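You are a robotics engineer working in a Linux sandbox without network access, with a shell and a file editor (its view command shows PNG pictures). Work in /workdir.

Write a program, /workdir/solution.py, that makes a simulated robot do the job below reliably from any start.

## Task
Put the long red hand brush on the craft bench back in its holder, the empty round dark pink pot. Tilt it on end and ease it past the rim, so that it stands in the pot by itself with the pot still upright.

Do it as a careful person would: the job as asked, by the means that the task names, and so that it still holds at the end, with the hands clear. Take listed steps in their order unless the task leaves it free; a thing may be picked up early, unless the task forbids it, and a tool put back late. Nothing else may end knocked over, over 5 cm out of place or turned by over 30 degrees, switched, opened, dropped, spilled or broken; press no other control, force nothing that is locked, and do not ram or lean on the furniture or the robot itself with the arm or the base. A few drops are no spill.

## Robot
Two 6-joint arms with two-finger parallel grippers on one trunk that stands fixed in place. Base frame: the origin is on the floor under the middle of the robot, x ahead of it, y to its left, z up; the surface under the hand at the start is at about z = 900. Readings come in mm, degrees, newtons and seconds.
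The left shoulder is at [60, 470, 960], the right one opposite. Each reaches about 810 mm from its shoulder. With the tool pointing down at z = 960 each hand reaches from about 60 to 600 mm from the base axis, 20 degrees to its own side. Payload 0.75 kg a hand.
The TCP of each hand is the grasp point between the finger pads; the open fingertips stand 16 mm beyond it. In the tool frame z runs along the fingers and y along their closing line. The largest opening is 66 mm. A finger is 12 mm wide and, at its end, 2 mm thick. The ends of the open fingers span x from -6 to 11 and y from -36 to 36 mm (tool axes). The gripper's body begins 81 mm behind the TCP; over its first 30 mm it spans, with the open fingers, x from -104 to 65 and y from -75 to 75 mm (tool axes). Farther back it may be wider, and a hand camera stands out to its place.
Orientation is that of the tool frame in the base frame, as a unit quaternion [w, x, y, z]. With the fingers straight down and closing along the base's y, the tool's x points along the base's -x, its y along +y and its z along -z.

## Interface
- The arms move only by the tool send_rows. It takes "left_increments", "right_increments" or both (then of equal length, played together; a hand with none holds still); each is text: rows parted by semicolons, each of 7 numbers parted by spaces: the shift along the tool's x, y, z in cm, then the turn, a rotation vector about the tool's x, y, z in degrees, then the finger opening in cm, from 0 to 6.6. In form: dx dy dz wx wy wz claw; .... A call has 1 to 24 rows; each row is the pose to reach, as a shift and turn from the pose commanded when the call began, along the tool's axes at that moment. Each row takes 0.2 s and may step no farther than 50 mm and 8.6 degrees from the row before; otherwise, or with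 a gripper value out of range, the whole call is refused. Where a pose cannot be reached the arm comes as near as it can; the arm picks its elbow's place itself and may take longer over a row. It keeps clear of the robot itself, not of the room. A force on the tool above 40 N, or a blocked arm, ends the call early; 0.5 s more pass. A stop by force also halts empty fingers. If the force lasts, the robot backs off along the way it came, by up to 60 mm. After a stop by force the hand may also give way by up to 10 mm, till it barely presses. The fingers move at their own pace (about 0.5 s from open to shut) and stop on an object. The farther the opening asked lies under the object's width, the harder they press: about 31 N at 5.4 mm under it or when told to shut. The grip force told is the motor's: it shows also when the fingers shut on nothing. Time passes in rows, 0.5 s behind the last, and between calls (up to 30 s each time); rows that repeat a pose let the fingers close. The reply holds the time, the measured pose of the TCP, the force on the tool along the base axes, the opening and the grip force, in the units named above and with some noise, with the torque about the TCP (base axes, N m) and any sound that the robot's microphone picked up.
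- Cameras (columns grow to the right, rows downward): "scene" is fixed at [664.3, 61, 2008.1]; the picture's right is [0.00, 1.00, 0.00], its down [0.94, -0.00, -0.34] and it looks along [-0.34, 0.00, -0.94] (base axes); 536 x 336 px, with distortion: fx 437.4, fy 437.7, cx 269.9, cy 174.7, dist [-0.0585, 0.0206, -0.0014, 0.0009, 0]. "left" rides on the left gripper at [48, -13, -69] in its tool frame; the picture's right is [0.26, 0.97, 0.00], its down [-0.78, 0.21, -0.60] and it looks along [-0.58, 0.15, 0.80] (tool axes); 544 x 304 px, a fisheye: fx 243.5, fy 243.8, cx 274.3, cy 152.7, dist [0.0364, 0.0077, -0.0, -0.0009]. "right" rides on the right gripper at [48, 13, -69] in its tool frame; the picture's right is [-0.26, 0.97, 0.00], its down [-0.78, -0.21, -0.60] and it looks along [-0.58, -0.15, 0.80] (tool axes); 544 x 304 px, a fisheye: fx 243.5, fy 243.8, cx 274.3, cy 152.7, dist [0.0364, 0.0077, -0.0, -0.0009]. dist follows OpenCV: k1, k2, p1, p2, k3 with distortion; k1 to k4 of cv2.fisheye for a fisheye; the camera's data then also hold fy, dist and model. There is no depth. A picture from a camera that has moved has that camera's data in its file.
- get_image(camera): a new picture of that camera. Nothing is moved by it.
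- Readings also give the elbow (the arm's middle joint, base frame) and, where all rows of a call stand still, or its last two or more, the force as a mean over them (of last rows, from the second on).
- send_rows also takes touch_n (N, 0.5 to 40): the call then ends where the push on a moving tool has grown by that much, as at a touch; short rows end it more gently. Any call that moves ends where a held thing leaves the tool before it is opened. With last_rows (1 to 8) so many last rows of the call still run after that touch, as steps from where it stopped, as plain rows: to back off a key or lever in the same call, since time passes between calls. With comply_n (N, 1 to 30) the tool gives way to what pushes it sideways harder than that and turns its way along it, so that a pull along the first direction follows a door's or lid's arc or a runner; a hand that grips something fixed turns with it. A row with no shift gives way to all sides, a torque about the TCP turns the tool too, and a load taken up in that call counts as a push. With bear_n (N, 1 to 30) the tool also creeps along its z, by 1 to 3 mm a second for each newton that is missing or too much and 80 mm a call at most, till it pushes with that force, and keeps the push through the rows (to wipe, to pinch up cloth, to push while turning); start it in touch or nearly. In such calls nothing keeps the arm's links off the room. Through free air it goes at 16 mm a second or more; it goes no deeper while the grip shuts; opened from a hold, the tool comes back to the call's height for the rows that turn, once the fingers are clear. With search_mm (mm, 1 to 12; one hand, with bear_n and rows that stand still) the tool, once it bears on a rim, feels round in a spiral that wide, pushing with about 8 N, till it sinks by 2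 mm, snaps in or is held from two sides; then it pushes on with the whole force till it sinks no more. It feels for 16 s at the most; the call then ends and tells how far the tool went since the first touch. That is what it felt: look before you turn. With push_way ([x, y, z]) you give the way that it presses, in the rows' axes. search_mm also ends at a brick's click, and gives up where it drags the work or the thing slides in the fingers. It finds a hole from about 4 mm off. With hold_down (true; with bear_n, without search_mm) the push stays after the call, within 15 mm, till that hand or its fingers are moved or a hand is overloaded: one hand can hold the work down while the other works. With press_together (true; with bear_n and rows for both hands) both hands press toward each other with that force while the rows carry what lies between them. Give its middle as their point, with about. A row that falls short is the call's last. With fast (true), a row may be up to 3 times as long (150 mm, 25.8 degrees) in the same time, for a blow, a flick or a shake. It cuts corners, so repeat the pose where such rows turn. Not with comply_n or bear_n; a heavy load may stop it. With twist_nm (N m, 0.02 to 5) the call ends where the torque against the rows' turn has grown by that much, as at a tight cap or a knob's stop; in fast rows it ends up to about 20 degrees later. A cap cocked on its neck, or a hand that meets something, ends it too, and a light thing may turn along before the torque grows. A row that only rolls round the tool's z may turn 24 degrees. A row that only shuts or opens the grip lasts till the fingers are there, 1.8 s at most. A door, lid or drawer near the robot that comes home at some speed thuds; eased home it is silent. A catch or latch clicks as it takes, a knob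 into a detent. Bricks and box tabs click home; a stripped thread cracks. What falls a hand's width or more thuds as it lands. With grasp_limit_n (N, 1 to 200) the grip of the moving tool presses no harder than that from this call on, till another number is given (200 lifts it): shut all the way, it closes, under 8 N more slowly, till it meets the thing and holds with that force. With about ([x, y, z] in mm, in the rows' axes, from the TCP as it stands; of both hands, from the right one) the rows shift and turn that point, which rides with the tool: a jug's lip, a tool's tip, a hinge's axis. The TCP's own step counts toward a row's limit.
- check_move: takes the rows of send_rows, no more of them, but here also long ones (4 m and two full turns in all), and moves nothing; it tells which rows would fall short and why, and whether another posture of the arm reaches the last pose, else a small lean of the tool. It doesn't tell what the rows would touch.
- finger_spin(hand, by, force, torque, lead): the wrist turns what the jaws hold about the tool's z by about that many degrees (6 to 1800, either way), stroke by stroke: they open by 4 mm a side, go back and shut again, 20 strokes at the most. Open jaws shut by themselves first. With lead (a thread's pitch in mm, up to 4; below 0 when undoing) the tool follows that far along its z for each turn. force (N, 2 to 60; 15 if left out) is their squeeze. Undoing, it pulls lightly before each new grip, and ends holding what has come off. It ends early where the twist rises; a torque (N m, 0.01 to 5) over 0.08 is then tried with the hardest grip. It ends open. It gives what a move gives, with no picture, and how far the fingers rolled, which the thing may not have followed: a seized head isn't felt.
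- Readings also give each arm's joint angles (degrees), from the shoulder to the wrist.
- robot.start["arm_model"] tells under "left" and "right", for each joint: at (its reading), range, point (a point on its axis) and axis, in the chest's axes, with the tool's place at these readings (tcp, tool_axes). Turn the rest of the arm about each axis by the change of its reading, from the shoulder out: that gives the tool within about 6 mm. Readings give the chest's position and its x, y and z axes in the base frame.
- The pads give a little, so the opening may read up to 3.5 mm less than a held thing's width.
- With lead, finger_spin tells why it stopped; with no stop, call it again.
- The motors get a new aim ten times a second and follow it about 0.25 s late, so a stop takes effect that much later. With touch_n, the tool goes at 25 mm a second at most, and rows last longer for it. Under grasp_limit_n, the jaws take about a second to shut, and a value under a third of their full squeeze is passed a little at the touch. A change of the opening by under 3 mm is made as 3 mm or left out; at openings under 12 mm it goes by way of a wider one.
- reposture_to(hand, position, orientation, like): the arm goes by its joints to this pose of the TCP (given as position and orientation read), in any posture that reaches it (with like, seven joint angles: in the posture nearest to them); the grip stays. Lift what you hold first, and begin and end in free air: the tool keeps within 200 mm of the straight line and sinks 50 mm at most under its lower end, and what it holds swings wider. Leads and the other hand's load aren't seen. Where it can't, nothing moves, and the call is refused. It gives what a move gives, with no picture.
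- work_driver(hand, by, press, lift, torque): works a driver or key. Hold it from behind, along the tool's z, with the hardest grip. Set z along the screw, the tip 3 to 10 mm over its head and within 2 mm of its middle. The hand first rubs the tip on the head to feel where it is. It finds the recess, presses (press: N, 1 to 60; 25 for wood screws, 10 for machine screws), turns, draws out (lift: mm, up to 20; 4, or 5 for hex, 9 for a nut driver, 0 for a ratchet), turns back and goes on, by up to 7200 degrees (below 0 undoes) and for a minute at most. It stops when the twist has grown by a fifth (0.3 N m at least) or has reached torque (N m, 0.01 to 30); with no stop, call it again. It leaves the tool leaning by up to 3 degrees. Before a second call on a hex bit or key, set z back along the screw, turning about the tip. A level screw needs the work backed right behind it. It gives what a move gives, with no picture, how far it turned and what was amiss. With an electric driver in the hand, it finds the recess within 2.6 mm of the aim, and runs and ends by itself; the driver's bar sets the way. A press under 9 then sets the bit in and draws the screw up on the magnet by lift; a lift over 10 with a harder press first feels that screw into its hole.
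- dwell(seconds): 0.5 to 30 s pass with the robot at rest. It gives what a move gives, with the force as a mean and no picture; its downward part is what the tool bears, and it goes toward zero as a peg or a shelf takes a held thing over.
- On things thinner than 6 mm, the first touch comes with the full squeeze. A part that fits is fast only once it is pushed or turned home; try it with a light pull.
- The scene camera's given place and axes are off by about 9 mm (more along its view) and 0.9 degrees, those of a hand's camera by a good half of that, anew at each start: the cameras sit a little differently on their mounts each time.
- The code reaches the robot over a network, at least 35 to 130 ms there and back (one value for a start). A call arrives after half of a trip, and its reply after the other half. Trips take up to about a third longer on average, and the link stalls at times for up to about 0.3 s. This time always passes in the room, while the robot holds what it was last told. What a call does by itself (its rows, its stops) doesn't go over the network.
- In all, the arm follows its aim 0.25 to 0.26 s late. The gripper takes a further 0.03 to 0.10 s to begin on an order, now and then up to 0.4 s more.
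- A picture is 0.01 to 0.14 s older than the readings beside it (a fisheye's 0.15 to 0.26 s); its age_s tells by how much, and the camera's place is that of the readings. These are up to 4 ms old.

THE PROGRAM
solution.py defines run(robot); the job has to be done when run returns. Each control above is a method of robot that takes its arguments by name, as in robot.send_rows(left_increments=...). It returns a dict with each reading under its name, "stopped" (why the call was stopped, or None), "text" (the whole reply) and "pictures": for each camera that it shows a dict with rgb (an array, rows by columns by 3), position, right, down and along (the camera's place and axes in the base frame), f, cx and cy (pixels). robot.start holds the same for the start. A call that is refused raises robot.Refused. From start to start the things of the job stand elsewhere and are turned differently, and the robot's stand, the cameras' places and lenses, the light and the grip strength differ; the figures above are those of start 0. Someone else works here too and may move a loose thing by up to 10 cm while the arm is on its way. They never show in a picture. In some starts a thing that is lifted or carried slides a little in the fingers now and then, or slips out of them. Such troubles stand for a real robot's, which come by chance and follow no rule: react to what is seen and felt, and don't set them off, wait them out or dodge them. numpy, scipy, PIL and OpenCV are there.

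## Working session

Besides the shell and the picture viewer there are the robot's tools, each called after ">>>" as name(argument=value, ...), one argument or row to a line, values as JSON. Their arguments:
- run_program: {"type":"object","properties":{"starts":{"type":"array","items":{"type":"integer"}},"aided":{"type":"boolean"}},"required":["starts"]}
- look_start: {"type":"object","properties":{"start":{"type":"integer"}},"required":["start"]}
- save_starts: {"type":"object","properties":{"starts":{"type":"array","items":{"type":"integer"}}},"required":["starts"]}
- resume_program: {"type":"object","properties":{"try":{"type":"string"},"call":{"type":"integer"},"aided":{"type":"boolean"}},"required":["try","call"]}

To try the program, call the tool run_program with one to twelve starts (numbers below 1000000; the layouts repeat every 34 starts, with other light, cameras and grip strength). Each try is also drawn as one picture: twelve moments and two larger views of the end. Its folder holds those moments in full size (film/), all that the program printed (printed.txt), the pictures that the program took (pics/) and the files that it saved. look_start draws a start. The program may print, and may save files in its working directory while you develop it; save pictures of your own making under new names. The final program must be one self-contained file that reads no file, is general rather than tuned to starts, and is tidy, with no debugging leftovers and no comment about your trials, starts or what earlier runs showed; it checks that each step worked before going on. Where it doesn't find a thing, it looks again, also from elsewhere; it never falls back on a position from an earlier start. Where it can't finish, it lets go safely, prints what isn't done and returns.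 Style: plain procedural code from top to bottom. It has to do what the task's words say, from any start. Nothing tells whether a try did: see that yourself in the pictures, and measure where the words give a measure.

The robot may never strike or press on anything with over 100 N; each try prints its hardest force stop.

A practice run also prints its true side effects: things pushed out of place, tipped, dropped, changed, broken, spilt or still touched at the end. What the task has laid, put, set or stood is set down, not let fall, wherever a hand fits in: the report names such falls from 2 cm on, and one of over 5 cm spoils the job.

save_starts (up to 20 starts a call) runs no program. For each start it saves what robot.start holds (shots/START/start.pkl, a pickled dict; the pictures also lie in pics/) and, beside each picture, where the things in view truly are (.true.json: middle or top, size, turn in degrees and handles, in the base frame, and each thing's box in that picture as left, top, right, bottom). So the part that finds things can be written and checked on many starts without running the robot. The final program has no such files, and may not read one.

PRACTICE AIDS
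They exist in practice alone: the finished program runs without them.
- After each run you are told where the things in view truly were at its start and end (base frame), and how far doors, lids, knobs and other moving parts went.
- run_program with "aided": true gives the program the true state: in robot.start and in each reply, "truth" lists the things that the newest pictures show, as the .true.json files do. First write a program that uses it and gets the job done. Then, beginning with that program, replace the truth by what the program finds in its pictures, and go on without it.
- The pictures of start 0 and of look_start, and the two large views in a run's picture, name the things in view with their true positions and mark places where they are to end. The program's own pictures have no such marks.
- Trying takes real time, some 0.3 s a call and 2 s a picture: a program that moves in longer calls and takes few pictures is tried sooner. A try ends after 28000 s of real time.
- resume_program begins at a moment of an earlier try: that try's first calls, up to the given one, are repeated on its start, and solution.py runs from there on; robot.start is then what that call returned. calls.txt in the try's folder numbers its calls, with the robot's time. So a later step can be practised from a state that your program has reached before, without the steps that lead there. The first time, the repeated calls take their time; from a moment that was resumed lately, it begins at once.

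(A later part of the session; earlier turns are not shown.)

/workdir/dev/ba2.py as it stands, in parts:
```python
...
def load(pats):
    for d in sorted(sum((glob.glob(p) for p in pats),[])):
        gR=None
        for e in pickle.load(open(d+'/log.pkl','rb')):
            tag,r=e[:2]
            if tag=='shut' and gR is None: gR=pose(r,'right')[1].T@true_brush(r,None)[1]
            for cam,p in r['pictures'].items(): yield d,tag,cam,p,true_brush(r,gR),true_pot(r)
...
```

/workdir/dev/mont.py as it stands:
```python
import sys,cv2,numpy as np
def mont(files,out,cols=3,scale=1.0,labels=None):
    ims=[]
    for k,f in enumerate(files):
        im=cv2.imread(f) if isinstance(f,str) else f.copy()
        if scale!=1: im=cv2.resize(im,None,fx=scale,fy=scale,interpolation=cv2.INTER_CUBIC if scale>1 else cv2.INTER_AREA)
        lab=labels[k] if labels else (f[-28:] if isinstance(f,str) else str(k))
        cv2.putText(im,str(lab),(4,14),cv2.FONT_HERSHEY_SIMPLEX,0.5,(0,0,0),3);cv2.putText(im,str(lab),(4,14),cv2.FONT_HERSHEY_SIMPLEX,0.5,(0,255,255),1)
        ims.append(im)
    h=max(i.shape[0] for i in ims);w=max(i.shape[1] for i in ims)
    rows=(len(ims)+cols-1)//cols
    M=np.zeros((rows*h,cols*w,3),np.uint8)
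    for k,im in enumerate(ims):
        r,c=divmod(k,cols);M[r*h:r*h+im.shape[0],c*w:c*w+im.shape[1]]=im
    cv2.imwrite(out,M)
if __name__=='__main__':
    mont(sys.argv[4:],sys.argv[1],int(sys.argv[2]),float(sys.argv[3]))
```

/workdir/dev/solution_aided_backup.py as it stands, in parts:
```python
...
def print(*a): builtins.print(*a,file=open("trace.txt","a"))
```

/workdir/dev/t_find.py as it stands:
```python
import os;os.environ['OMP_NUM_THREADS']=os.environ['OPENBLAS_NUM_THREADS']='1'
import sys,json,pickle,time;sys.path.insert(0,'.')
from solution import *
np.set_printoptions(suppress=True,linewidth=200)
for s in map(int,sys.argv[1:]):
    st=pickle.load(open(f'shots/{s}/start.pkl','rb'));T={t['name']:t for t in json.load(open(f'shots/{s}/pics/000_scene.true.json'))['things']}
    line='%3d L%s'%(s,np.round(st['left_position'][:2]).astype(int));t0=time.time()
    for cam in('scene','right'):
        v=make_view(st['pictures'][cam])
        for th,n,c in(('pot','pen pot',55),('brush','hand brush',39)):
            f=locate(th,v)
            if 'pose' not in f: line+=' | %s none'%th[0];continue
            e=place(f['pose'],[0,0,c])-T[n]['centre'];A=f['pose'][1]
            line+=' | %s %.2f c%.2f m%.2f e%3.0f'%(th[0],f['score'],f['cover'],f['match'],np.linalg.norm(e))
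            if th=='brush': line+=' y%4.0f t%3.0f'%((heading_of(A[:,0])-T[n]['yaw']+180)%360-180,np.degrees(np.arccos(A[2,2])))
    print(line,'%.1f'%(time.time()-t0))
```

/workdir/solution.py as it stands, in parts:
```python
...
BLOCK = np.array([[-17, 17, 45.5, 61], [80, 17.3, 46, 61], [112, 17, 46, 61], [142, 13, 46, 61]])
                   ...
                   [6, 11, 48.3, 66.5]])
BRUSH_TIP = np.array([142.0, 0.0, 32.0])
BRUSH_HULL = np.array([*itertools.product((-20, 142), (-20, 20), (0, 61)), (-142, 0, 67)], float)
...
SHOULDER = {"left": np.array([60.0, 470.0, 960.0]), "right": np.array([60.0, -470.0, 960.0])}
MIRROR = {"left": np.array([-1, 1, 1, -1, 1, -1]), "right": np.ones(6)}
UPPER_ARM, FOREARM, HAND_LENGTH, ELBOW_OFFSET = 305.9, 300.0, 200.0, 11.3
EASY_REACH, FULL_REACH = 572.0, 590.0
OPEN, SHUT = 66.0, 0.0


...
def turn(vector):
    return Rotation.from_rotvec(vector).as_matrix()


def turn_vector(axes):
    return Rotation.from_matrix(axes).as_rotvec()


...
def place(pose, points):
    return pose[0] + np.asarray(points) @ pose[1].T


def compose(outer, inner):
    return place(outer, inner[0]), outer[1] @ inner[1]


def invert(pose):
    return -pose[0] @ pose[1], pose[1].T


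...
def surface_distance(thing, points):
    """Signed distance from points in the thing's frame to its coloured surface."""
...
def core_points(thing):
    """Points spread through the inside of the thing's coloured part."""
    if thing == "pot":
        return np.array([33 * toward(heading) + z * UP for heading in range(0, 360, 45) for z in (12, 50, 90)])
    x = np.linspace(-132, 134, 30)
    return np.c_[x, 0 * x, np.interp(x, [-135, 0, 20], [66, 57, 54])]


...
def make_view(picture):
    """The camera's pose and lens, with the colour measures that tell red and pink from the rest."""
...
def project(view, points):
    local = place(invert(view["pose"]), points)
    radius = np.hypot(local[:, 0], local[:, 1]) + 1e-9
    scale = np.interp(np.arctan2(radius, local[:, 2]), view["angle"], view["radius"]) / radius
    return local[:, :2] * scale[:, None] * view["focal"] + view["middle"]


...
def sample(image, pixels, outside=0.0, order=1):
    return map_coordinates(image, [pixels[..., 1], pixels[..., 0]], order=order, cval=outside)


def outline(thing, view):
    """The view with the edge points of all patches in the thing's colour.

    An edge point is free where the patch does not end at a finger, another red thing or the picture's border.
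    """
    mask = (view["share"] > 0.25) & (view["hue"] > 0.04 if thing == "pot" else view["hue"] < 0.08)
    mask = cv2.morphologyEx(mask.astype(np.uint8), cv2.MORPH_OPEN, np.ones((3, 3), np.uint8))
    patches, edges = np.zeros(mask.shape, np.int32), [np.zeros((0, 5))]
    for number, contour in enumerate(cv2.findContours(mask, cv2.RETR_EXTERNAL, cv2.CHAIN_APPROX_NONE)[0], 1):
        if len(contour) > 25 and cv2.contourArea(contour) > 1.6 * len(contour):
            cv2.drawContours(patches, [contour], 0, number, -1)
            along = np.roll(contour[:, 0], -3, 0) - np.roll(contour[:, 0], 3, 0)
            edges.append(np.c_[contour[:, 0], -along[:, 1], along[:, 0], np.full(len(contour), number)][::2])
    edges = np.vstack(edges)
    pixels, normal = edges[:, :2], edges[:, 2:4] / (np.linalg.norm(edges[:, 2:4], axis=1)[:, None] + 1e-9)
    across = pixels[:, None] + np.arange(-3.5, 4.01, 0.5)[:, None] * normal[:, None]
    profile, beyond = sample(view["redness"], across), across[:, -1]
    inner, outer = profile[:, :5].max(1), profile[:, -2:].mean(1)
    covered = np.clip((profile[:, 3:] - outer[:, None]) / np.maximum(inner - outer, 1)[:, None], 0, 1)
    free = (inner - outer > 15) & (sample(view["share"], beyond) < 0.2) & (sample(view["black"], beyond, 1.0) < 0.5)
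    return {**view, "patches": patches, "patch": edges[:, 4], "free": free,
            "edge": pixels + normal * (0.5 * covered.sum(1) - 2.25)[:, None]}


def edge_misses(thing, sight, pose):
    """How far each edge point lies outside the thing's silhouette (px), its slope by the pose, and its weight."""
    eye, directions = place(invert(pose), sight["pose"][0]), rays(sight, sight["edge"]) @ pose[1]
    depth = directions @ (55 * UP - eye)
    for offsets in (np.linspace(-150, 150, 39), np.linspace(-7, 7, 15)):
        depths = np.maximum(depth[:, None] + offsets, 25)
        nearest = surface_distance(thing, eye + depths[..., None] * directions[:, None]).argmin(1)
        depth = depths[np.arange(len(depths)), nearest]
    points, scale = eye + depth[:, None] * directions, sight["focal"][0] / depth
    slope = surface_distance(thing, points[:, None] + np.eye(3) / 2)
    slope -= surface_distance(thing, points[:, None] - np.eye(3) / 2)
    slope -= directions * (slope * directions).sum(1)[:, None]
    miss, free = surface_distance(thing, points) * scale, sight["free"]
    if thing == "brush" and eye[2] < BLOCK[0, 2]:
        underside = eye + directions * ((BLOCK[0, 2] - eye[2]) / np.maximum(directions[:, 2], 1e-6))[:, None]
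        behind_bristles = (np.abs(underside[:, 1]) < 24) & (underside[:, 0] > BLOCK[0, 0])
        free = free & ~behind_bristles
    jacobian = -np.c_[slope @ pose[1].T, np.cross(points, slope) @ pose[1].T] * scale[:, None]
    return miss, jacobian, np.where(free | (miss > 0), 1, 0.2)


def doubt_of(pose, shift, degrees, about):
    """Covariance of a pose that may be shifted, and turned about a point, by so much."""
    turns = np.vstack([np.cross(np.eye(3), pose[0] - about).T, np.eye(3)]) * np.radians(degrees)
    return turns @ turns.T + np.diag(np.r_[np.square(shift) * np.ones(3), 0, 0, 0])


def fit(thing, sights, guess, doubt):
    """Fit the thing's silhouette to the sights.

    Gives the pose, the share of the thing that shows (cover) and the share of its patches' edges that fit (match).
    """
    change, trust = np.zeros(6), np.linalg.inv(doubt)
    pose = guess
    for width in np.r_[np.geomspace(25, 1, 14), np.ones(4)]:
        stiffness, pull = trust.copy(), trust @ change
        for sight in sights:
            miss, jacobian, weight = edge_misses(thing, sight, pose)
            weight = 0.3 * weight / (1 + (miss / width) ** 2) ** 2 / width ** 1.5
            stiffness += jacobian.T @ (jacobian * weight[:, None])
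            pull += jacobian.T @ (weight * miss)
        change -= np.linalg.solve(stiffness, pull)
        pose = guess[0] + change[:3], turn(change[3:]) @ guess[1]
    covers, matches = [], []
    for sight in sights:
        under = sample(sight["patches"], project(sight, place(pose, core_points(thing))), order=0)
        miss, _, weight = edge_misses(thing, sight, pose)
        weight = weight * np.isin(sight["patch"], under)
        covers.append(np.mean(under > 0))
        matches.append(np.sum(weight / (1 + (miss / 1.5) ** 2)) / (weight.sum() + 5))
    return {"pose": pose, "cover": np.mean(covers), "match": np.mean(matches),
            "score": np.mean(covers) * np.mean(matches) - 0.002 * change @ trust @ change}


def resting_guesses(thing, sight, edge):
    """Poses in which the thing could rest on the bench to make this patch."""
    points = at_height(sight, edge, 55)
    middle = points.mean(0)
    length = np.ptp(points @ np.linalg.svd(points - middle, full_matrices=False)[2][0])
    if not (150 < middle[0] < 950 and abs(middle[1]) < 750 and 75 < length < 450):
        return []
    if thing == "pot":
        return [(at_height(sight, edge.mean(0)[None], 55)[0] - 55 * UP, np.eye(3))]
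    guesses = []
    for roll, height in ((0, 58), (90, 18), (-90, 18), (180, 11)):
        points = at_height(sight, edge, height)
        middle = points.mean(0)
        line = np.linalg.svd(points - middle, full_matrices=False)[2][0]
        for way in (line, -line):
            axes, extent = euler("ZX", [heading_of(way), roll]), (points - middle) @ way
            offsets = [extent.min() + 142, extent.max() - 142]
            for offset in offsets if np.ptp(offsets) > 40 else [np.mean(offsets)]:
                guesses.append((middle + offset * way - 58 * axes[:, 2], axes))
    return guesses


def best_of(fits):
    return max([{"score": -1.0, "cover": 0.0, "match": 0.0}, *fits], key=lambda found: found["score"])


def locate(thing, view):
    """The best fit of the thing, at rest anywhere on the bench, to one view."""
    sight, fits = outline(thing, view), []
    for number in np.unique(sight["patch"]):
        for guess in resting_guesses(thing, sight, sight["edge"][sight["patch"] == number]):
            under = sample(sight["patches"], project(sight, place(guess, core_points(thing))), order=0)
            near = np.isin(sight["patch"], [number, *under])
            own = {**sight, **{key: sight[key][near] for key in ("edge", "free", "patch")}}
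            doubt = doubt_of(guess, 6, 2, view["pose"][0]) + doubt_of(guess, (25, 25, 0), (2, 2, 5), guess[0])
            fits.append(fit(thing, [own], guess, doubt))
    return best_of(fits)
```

View /workdir/dev/m1.png

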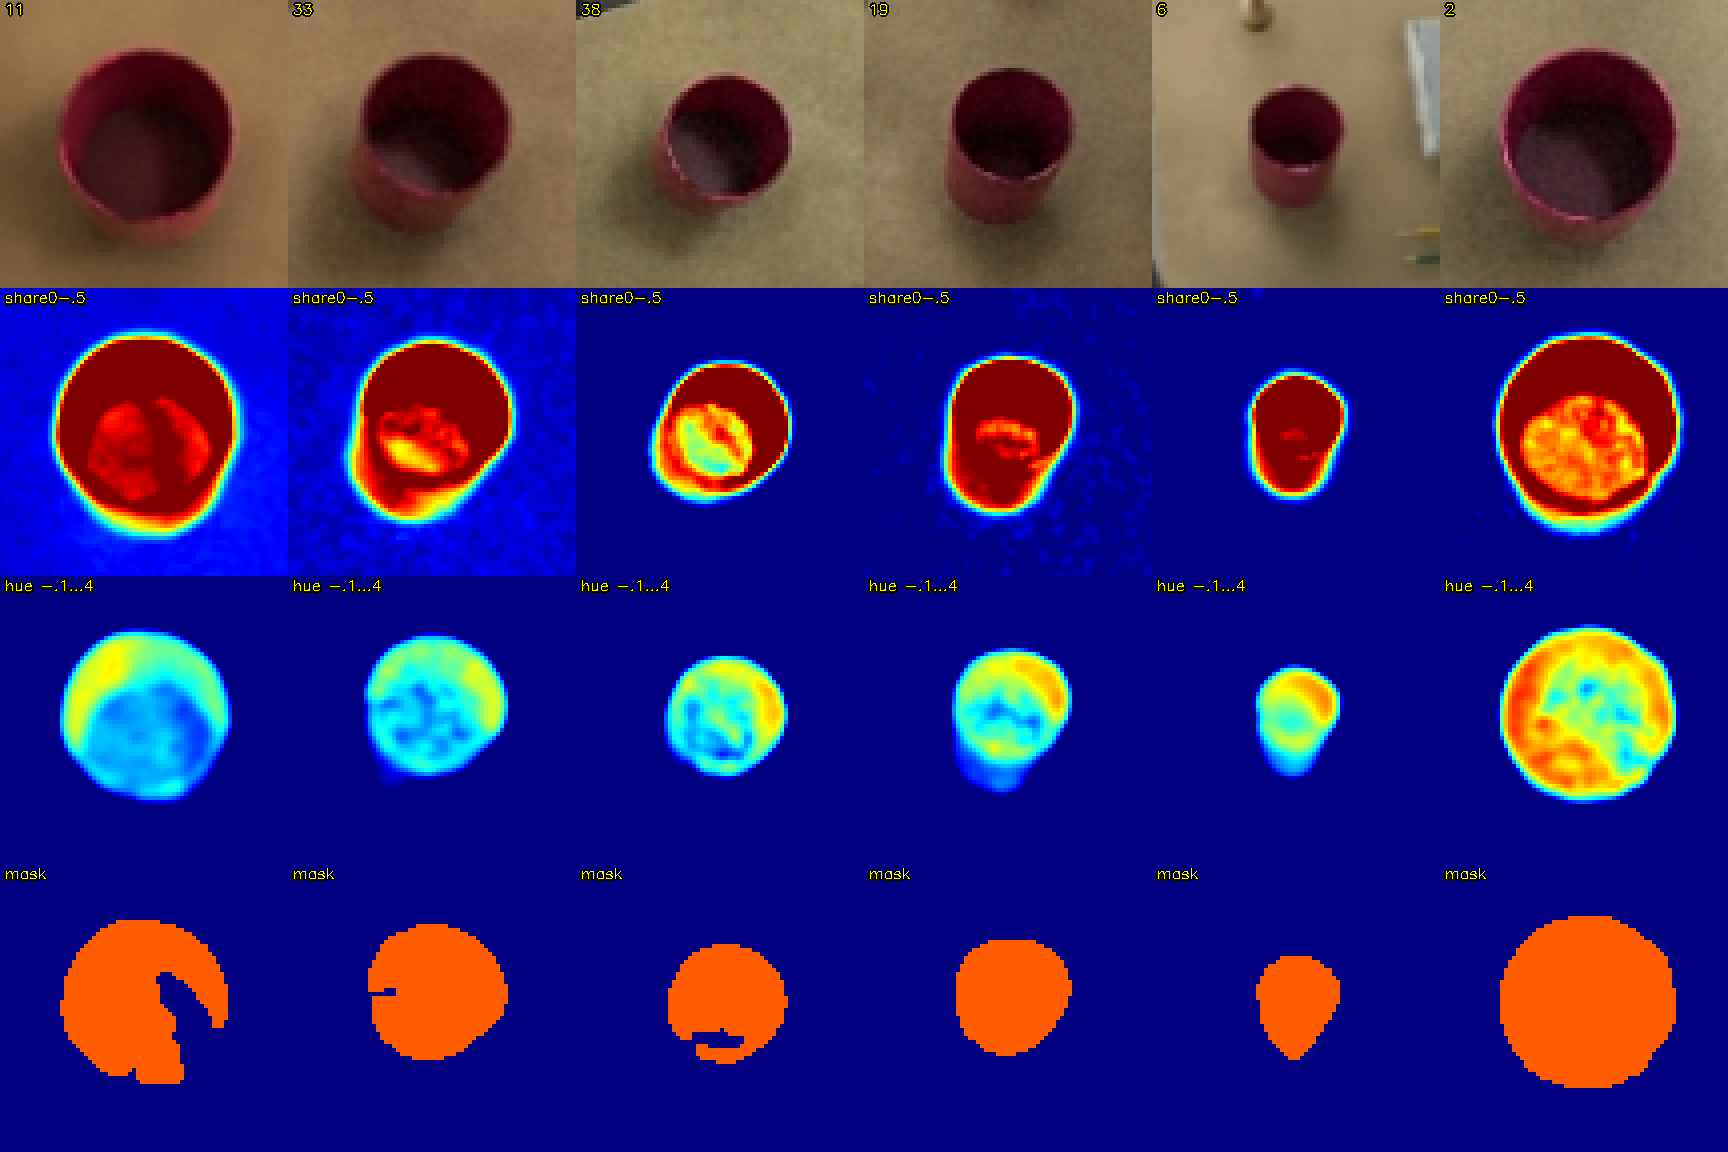

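```bash
cd /workdir; python - <<'EOF'
s=open('solution.py').read()
s=s.replace('''MIRROR = {"left": np.array([-1, 1, 1, -1, 1, -1]), "right": np.ones(6)}
''','')
s=s.replace('''OPEN, SHUT = 66.0, 0.0
''','''WRIST_BEND = 22.0  # the level hand points this far right of the arm, which keeps the wrist from going straight
LEFT_CAMERA = np.array([48.0, -13.0, -69.0])
OPEN, SHUT = 66.0, 0.0

# Hues that may part the brush's red from the pot's pink; the colour cast decides which of them does.
HUE_SPLITS = {"pot": (-np.inf, -0.03, 0.05, 0.12), "brush": (np.inf, 0.1, 0.02)}
''')
s=s.replace('def outline(thing, view):','def outline(thing, view, split):').replace('''(view["hue"] > 0.04 if thing == "pot" else view["hue"] < 0.08)''','''(view["hue"] > split if thing == "pot" else view["hue"] < split)''')
s=s.replace('''def edge_misses(''','''def behind_bristles(thing, eye, directions):
    """Which rays, given in the thing's frame, pass through bristles before they reach the block."""
    if thing == "pot" or eye[2] > BLOCK[0, 2]:
        return np.zeros(len(directions), bool)
    underside = eye + directions * ((BLOCK[0, 2] - eye[2]) / np.maximum(directions[:, 2], 1e-6))[:, None]
    return (np.abs(underside[:, 1]) < 24) & (underside[:, 0] > BLOCK[0, 0])


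def edge_misses(''')
a=s.index('    miss, free = surface_distance');b=s.index('    jacobian = -np.c_')
s=s[:a]+'''    miss = surface_distance(thing, points) * scale
    free = sight["free"] & ~behind_bristles(thing, eye, directions)
'''+s[b:]
a=s.index('def fit(');b=s.index('def resting_guesses')
s=s[:a]+'''def agreement(thing, sight, pose):
    """How well the pose explains the sight, from 0 to 1: what shows of the thing, times the edges that fit."""
    eye, core = place(invert(pose), sight["pose"][0]), core_points(thing)
    pixels = project(sight, place(pose, core))
    under = sample(sight["patches"], pixels, order=0)
    plain = (under == 0) & (sample(sight["black"], pixels, 1.0) < 0.5)
    shows = np.where(behind_bristles(thing, eye, core - eye), 0.8 * plain, under > 0)
    miss, _, weight = edge_misses(thing, sight, pose)
    weight = weight * np.isin(sight["patch"], under)
    return shows.mean() * np.sum(weight / (1 + (miss / 1.5) ** 2)) / (weight.sum() + 5)


def fit(thing, sights, guess, doubt):
    """Fit the thing's silhouette to the sights, from coarse to fine. Gives a score and the pose."""
    pose, change, trust = guess, np.zeros(6), np.linalg.inv(doubt)
    for width in np.r_[np.geomspace(25, 1, 14), np.ones(4)]:
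        stiffness, pull = trust.copy(), trust @ change
        for sight in sights:
            miss, jacobian, weight = edge_misses(thing, sight, pose)
            weight = 0.3 * weight / (1 + (miss / width) ** 2) ** 2 / width ** 1.5
            stiffness += jacobian.T @ (jacobian * weight[:, None])
            pull += jacobian.T @ (weight * miss)
        change -= np.linalg.solve(stiffness, pull)
        pose = guess[0] + change[:3], turn(change[3:]) @ guess[1]
    return np.mean([agreement(thing, sight, pose) for sight in sights]) - 0.002 * change @ trust @ change, pose


def best_of(fits):
    return max([(0.0, None), *fits], key=lambda found: found[0])


def track_brush(views, guesses, shift, degrees):
    """The best fit of the brush to the views near one of the guesses, which may be off by so much."""
    fits = []
    for split in HUE_SPLITS["brush"]:
        sights = [outline("brush", view, split) for view in views]
        for guess in guesses:
            fits.append(fit("brush", sights, guess, doubt_of(guess, shift, degrees, place(guess, BRUSH_MIDDLE))))
    return best_of(fits)


'''+s[b:]
a=s.rindex('def best_of(')
s=s[:a]+'''def locate(thing, view):
    """The best fit of the thing, at rest anywhere on the bench, to one view."""
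    fits = []
    for split in HUE_SPLITS[thing]:
        sight = outline(thing, view, split)
        for number in np.unique(sight["patch"]):
            for guess in resting_guesses(thing, sight, sight["edge"][sight["patch"] == number]):
                under = sample(sight["patches"], project(sight, place(guess, core_points(thing))), order=0)
                near = np.isin(sight["patch"], [number, *under])
                own = {**sight, **{key: sight[key][near] for key in ("edge", "free", "patch")}}
                doubt = doubt_of(guess, 6, 2.5, view["pose"][0]) + doubt_of(guess, (25, 25, 0), (2, 2, 5), guess[0])
                fits.append(fit(thing, [own], guess, doubt))
    return best_of(fits)
'''
s=s.replace('BRUSH_TIP = np','BRUSH_MIDDLE = np.array([0.0, 0.0, 53.0])\nBRUSH_TIP = np')
open('solution.py','w').write(s)
EOF
python dev/t_find.py 1 2 6 10 11 13 14 19 21 26 33 37 38 2>&1 | head -0
sed -i "s/f=locate(th,v)/sc,po=locate(th,v);f=dict(score=sc,pose=po)/; s/if 'pose' not in f/if po is None/; s/ c%.2f m%.2f//; s/f\['cover'\],f\['match'\],//" dev/t_find.py; python dev/t_find.py 1 2 6 10 11 13 14 19 21 26 33 37 38 &
cat > dev/t_hand.py <<'EOF'
from ba2 import load,pose
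import sys;sys.path.insert(0,'.')
from solution import *
import time
np.set_printoptions(suppress=True,linewidth=200)
out={}
for k,(d,tag,cam,p,B,P) in enumerate(load(['runs/005_start1[0-4]','runs/006_*'])):
    if cam!='right' or tag in('start','end','in'):continue
    v=make_view(p)
    if tag=='hover':
        rng=np.random.default_rng(k);g=(B[0]+rng.normal(0,[20,20,5]),B[1]);sc,b=track_brush([v],[g],(30,30,12),(4,4,8))
    elif tag in('pre','at'): sc,b=track_brush([v],[b],5,2)
    else:
        g=compose(v['pose'],incam);sc,b=track_brush([v],[g],3,6)
    incam=compose(invert(v['pose']),b)
    tr=compose(invert(v['pose']),B)
    if tag=='hover': cal=compose(incam,invert(tr))
    e=compose(invert(compose(cal,tr)),incam)
    e=np.r_[place(e,BRUSH_MIDDLE)-BRUSH_MIDDLE,np.degrees(turn_vector(e[1])),sc*100]
    out.setdefault(d[5:8]+tag,[]).append(e)
    if '2002' in d or 'start12' in d: print(d,tag,e.round(1))
for k,e in out.items():
    e=np.array(e);print(k,len(e),'med',np.median(e,0).round(1),'std',e.std(0).round(1),'minscore',e[:,-1].min().round())
EOF
python dev/t_hand.py > /tmp/o.txt; wait; cat /tmp/o.txt
```

```text
  1 L[301 470] | p 0.91 e 13 | b 0.72 e 16 y  -0 t  0 | p 0.62 e 27 | b 0.94 e 19 y   3 t  3 4.8
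  2 L[301 470] | p 0.71 e 18 | b 0.94 e 15 y   0 t  1 | p 0.47 e 23 | b 0.93 e 12 y  -0 t  1 3.3
  6 L[301 470] | p 0.86 e  5 | b 0.92 e  3 y   1 t  0 | p 0.41 e 32 | b 0.68 e 27 y   0 t  1 3.5
 10 L[301 470] | p 0.80 e 19 | b 0.80 e 19 y  -0 t  1 | p 0.09 e 33 | b 0.90 e 15 y   3 t  3 3.5
 11 L[301 470] | p 0.85 e  2 | b 0.94 e  4 y   1 t  1 | p 0.51 e 13 | b 0.94 e 12 y  -0 t  2 3.7
 13 L[300 470] | p 0.84 e 22 | b 0.93 e 22 y  -1 t  0 | p 0.05 e518 | b 0.43 e276 y 177 t 89 1.7
 14 L[301 470] | p 0.86 e 12 | b 0.56 e 13 y   1 t  0 | p 0.09 e588 | b 0.73 e  9 y  -4 t  1 4.3
 19 L[301 470] | p 0.85 e  8 | b 0.93 e 11 y   0 t  0 | p 0.25 e 12 | b 0.75 e 23 y  -1 t  2 3.9
 21 L[301 470] | p 0.76 e  8 | b 0.69 e  3 y  -2 t  0 | p 0.68 e 35 | b 0.96 e 22 y  -0 t  3 4.1
 26 L[254 141] | p 0.82 e  9 | b 0.95 e 11 y  -1 t  0 | p 0.07 e577 | b 0.24 e138 y-174 t 90 2.4
 33 L[300 470] | p 0.87 e 12 | b 0.93 e 17 y   2 t  1 | p 0.06 e541 | b 0.45 e385 y  98 t 90 3.3
 37 L[301 470] | p 0.80 e 21 | b 0.95 e 29 y  -1 t  1 | p 0.04 e374 | b 0.40 e392 y-104 t 90 2.5
 38 L[301 470] | p 0.84 e 10 | b 0.92 e 10 y  -0 t  0 | p none | b none 1.1
runs/005_start12 hover [-0.   0.  -0.   0.   0.   0.  75.4]
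runs/005_start12 pre [-0.7  1.2  0.8  0.1 -0.3 -0.1 75.7]
runs/005_start12 at [-1.3  2.1 -0.6  0.8 -0.4  0.  73.4]
runs/005_start12 shut [-2.4  1.9  0.7  2.  -0.5  0.5 59.2]
runs/005_start12 lift [-2.3  1.9  1.3  4.9 -1.1 -0.5 58.4]
runs/005_start12 turned [ -3.1 -18.5  14.4   1.1  -3.1  -1.6  33.3]
runs/005_start12 over [ -4.9 -16.5   6.6   7.5   1.2  -0.6  53.3]
runs/006_start12 hover [ 0.  -0.  -0.   0.   0.   0.  61.9]
runs/006_start12 pre [-1.7  0.8 -1.2  0.1 -0.4 -0.1 61.9]
runs/006_start12 at [-2.4  1.9 -1.7  0.6 -0.8  0.2 59.1]
runs/006_start12 shut [-3.8  1.8 -1.1  0.6 -0.6  0.3 43.8]
runs/006_start12 lift [-3.   1.6 -1.3  1.5 -0.9  0.  57.5]
runs/006_start12 turned [ -1.  -15.6   7.4   3.    0.3   0.7  45.9]
runs/006_start12 over [ -2.  -16.4   6.4   5.4   0.4   0.1  39.9]
runs/006_start2002 hover [-0.   0.  -0.  -0.  -0.  -0.  41.5]
runs/006_start2002 pre [10.8 -0.5 -1.7  3.2  1.3  0.2 51.4]
runs/006_start2002 at [19.8 -1.5 -1.2  4.9  2.5  0.2 55.9]
runs/006_start2002 shut [23.4 -1.  -1.7  4.8  2.6  0.4 55.7]
runs/006_start2002 lift [23.1 -2.   5.5  9.6  2.3 -1.9 55.6]
runs/006_start2002 turned [ 15.8 -14.9   4.7  10.9   2.7  -3.4  38.4]
runs/006_start2002 over [ 17.5 -13.5   6.4  15.5   1.6  -3.2  35.2]
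005hover 4 med [-0.   0.  -0.   0.   0.  -0.  74.5] std [ 0.   0.   0.   0.   0.   0.  20.9] minscore 27.0
005pre 4 med [-0.5  1.9  0.3  0.2 -0.3  0.1 75.5] std [ 3.4  1.   1.4  0.3  0.2  0.3 21.3] minscore 27.0
005at 4 med [-1.   1.9  0.1  0.8 -0.4 -0.2 72.8] std [ 8.1  1.6  1.9  0.6  0.2  0.4 23.9] minscore 19.0
005shut 4 med [-1.5  1.9  0.7  1.5 -0.5 -0.1 59.4] std [ 8.6  1.7  1.2  1.8  0.3  0.4 19. ] minscore 19.0
005lift 4 med [-1.7  3.1  2.5  2.  -1.6 -0.2 58.7] std [ 8.9  1.5  1.7  2.1  0.8  1.2 19.9] minscore 16.0
005turned 4 med [-4.2 -7.2 10.3  1.5 -3.3 -1.2 24.2] std [14.5 18.2  9.9  1.   4.8  2.2 23.3] minscore 2.0
005over 4 med [-3.6 -6.1  3.9  1.6 -3.3 -0.8 38.8] std [14.1 17.8  8.9  4.2  3.9  1.9 22.8] minscore 1.0
006hover 8 med [ 0.  -0.  -0.  -0.  -0.   0.  61.6] std [ 0.  0.  0.  0.  0.  0. 16.] minscore 16.0
006pre 8 med [-0.2  1.9 -1.5  0.5 -0.3 -0.1 61.6] std [5.1 2.1 3.1 1.  0.6 1.1 7.1] minscore 42.0
006at 8 med [-1.1  3.3 -2.   1.3 -0.5 -0.1 57.6] std [9.9 2.4 2.8 1.9 1.3 1.5 9.7] minscore 30.0
006shut 8 med [-2.2  3.3 -0.6  2.3 -0.6 -0.  44.9] std [11.   2.2  3.2  1.7  1.4  1.4 13.1] minscore 17.0
006lift 8 med [-2.   3.2  0.1  1.8 -0.2 -0.7 50.4] std [11.   2.5  3.7  3.1  1.3  1.1 13.4] minscore 16.0
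006turned 8 med [-0.8 -8.1  5.8  2.4  0.5 -0.7 42.3] std [11.1 11.7  5.6  3.6  2.   2.1  3.3] minscore 34.0
006over 8 med [-1.2 -7.5  5.9  2.9  0.7 -1.1 37.5] std [11.7 11.6  6.   4.3  1.6  2.2  3.5] minscore 29.0
```

```bash
cd /workdir; cat > dev/ov.py <<'EOF'
import sys;sys.path[:0]=['/workdir','/workdir/dev']
import cv2,numpy as np
def overlay(S,rgb,v,thing,pose,split=None,z=1):
    im=cv2.resize(np.ascontiguousarray(rgb[:,:,::-1]),None,fx=z,fy=z)
    if pose is None: return im
    if split is None: split=max(S.HUE_SPLITS[thing],key=lambda sp:S.agreement(thing,S.outline(thing,v,sp),pose))
    s=S.outline(thing,v,split);m,_,w=S.edge_misses(thing,s,pose)
    for q,g,e in zip(s['edge'],s['free'],m): cv2.circle(im,tuple(((q+.5)*z).astype(int)),1 if z>1 else 0,((0,255,0) if g else (255,255,0)) if abs(e)<1.5 else ((0,255,255) if g else (255,0,0)),-1)
    for q in S.project(v,S.place(pose,S.core_points(thing))): cv2.circle(im,tuple(((q+.5)*z).astype(int)),1,(255,255,255),-1)
    return im
EOF
cat > dev/v3.py <<'EOF'
from ba2 import load,pose,mont
from ov import *
import solution as S
from solution import *
ims=[];labs=[]
for k,(d,tag,cam,p,B,P) in enumerate(load(['runs/005_start1[0-4]','runs/006_*'])):
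    if cam!='right' or tag!='hover':continue
    v=make_view(p)
    rng=np.random.default_rng(k);g=(B[0]+rng.normal(0,[20,20,5]),B[1]);sc,b=track_brush([v],[g],(30,30,12),(4,4,8))
    ims.append(overlay(S,p['rgb'],v,'brush',b));labs.append('%s %.2f %.2f'%(d[5:],sc,locate('brush',v)[0]))
mont(ims,'dev/m1.png',3,labels=labs)
EOF
python dev/v3.py
```

```text
(no output)
```

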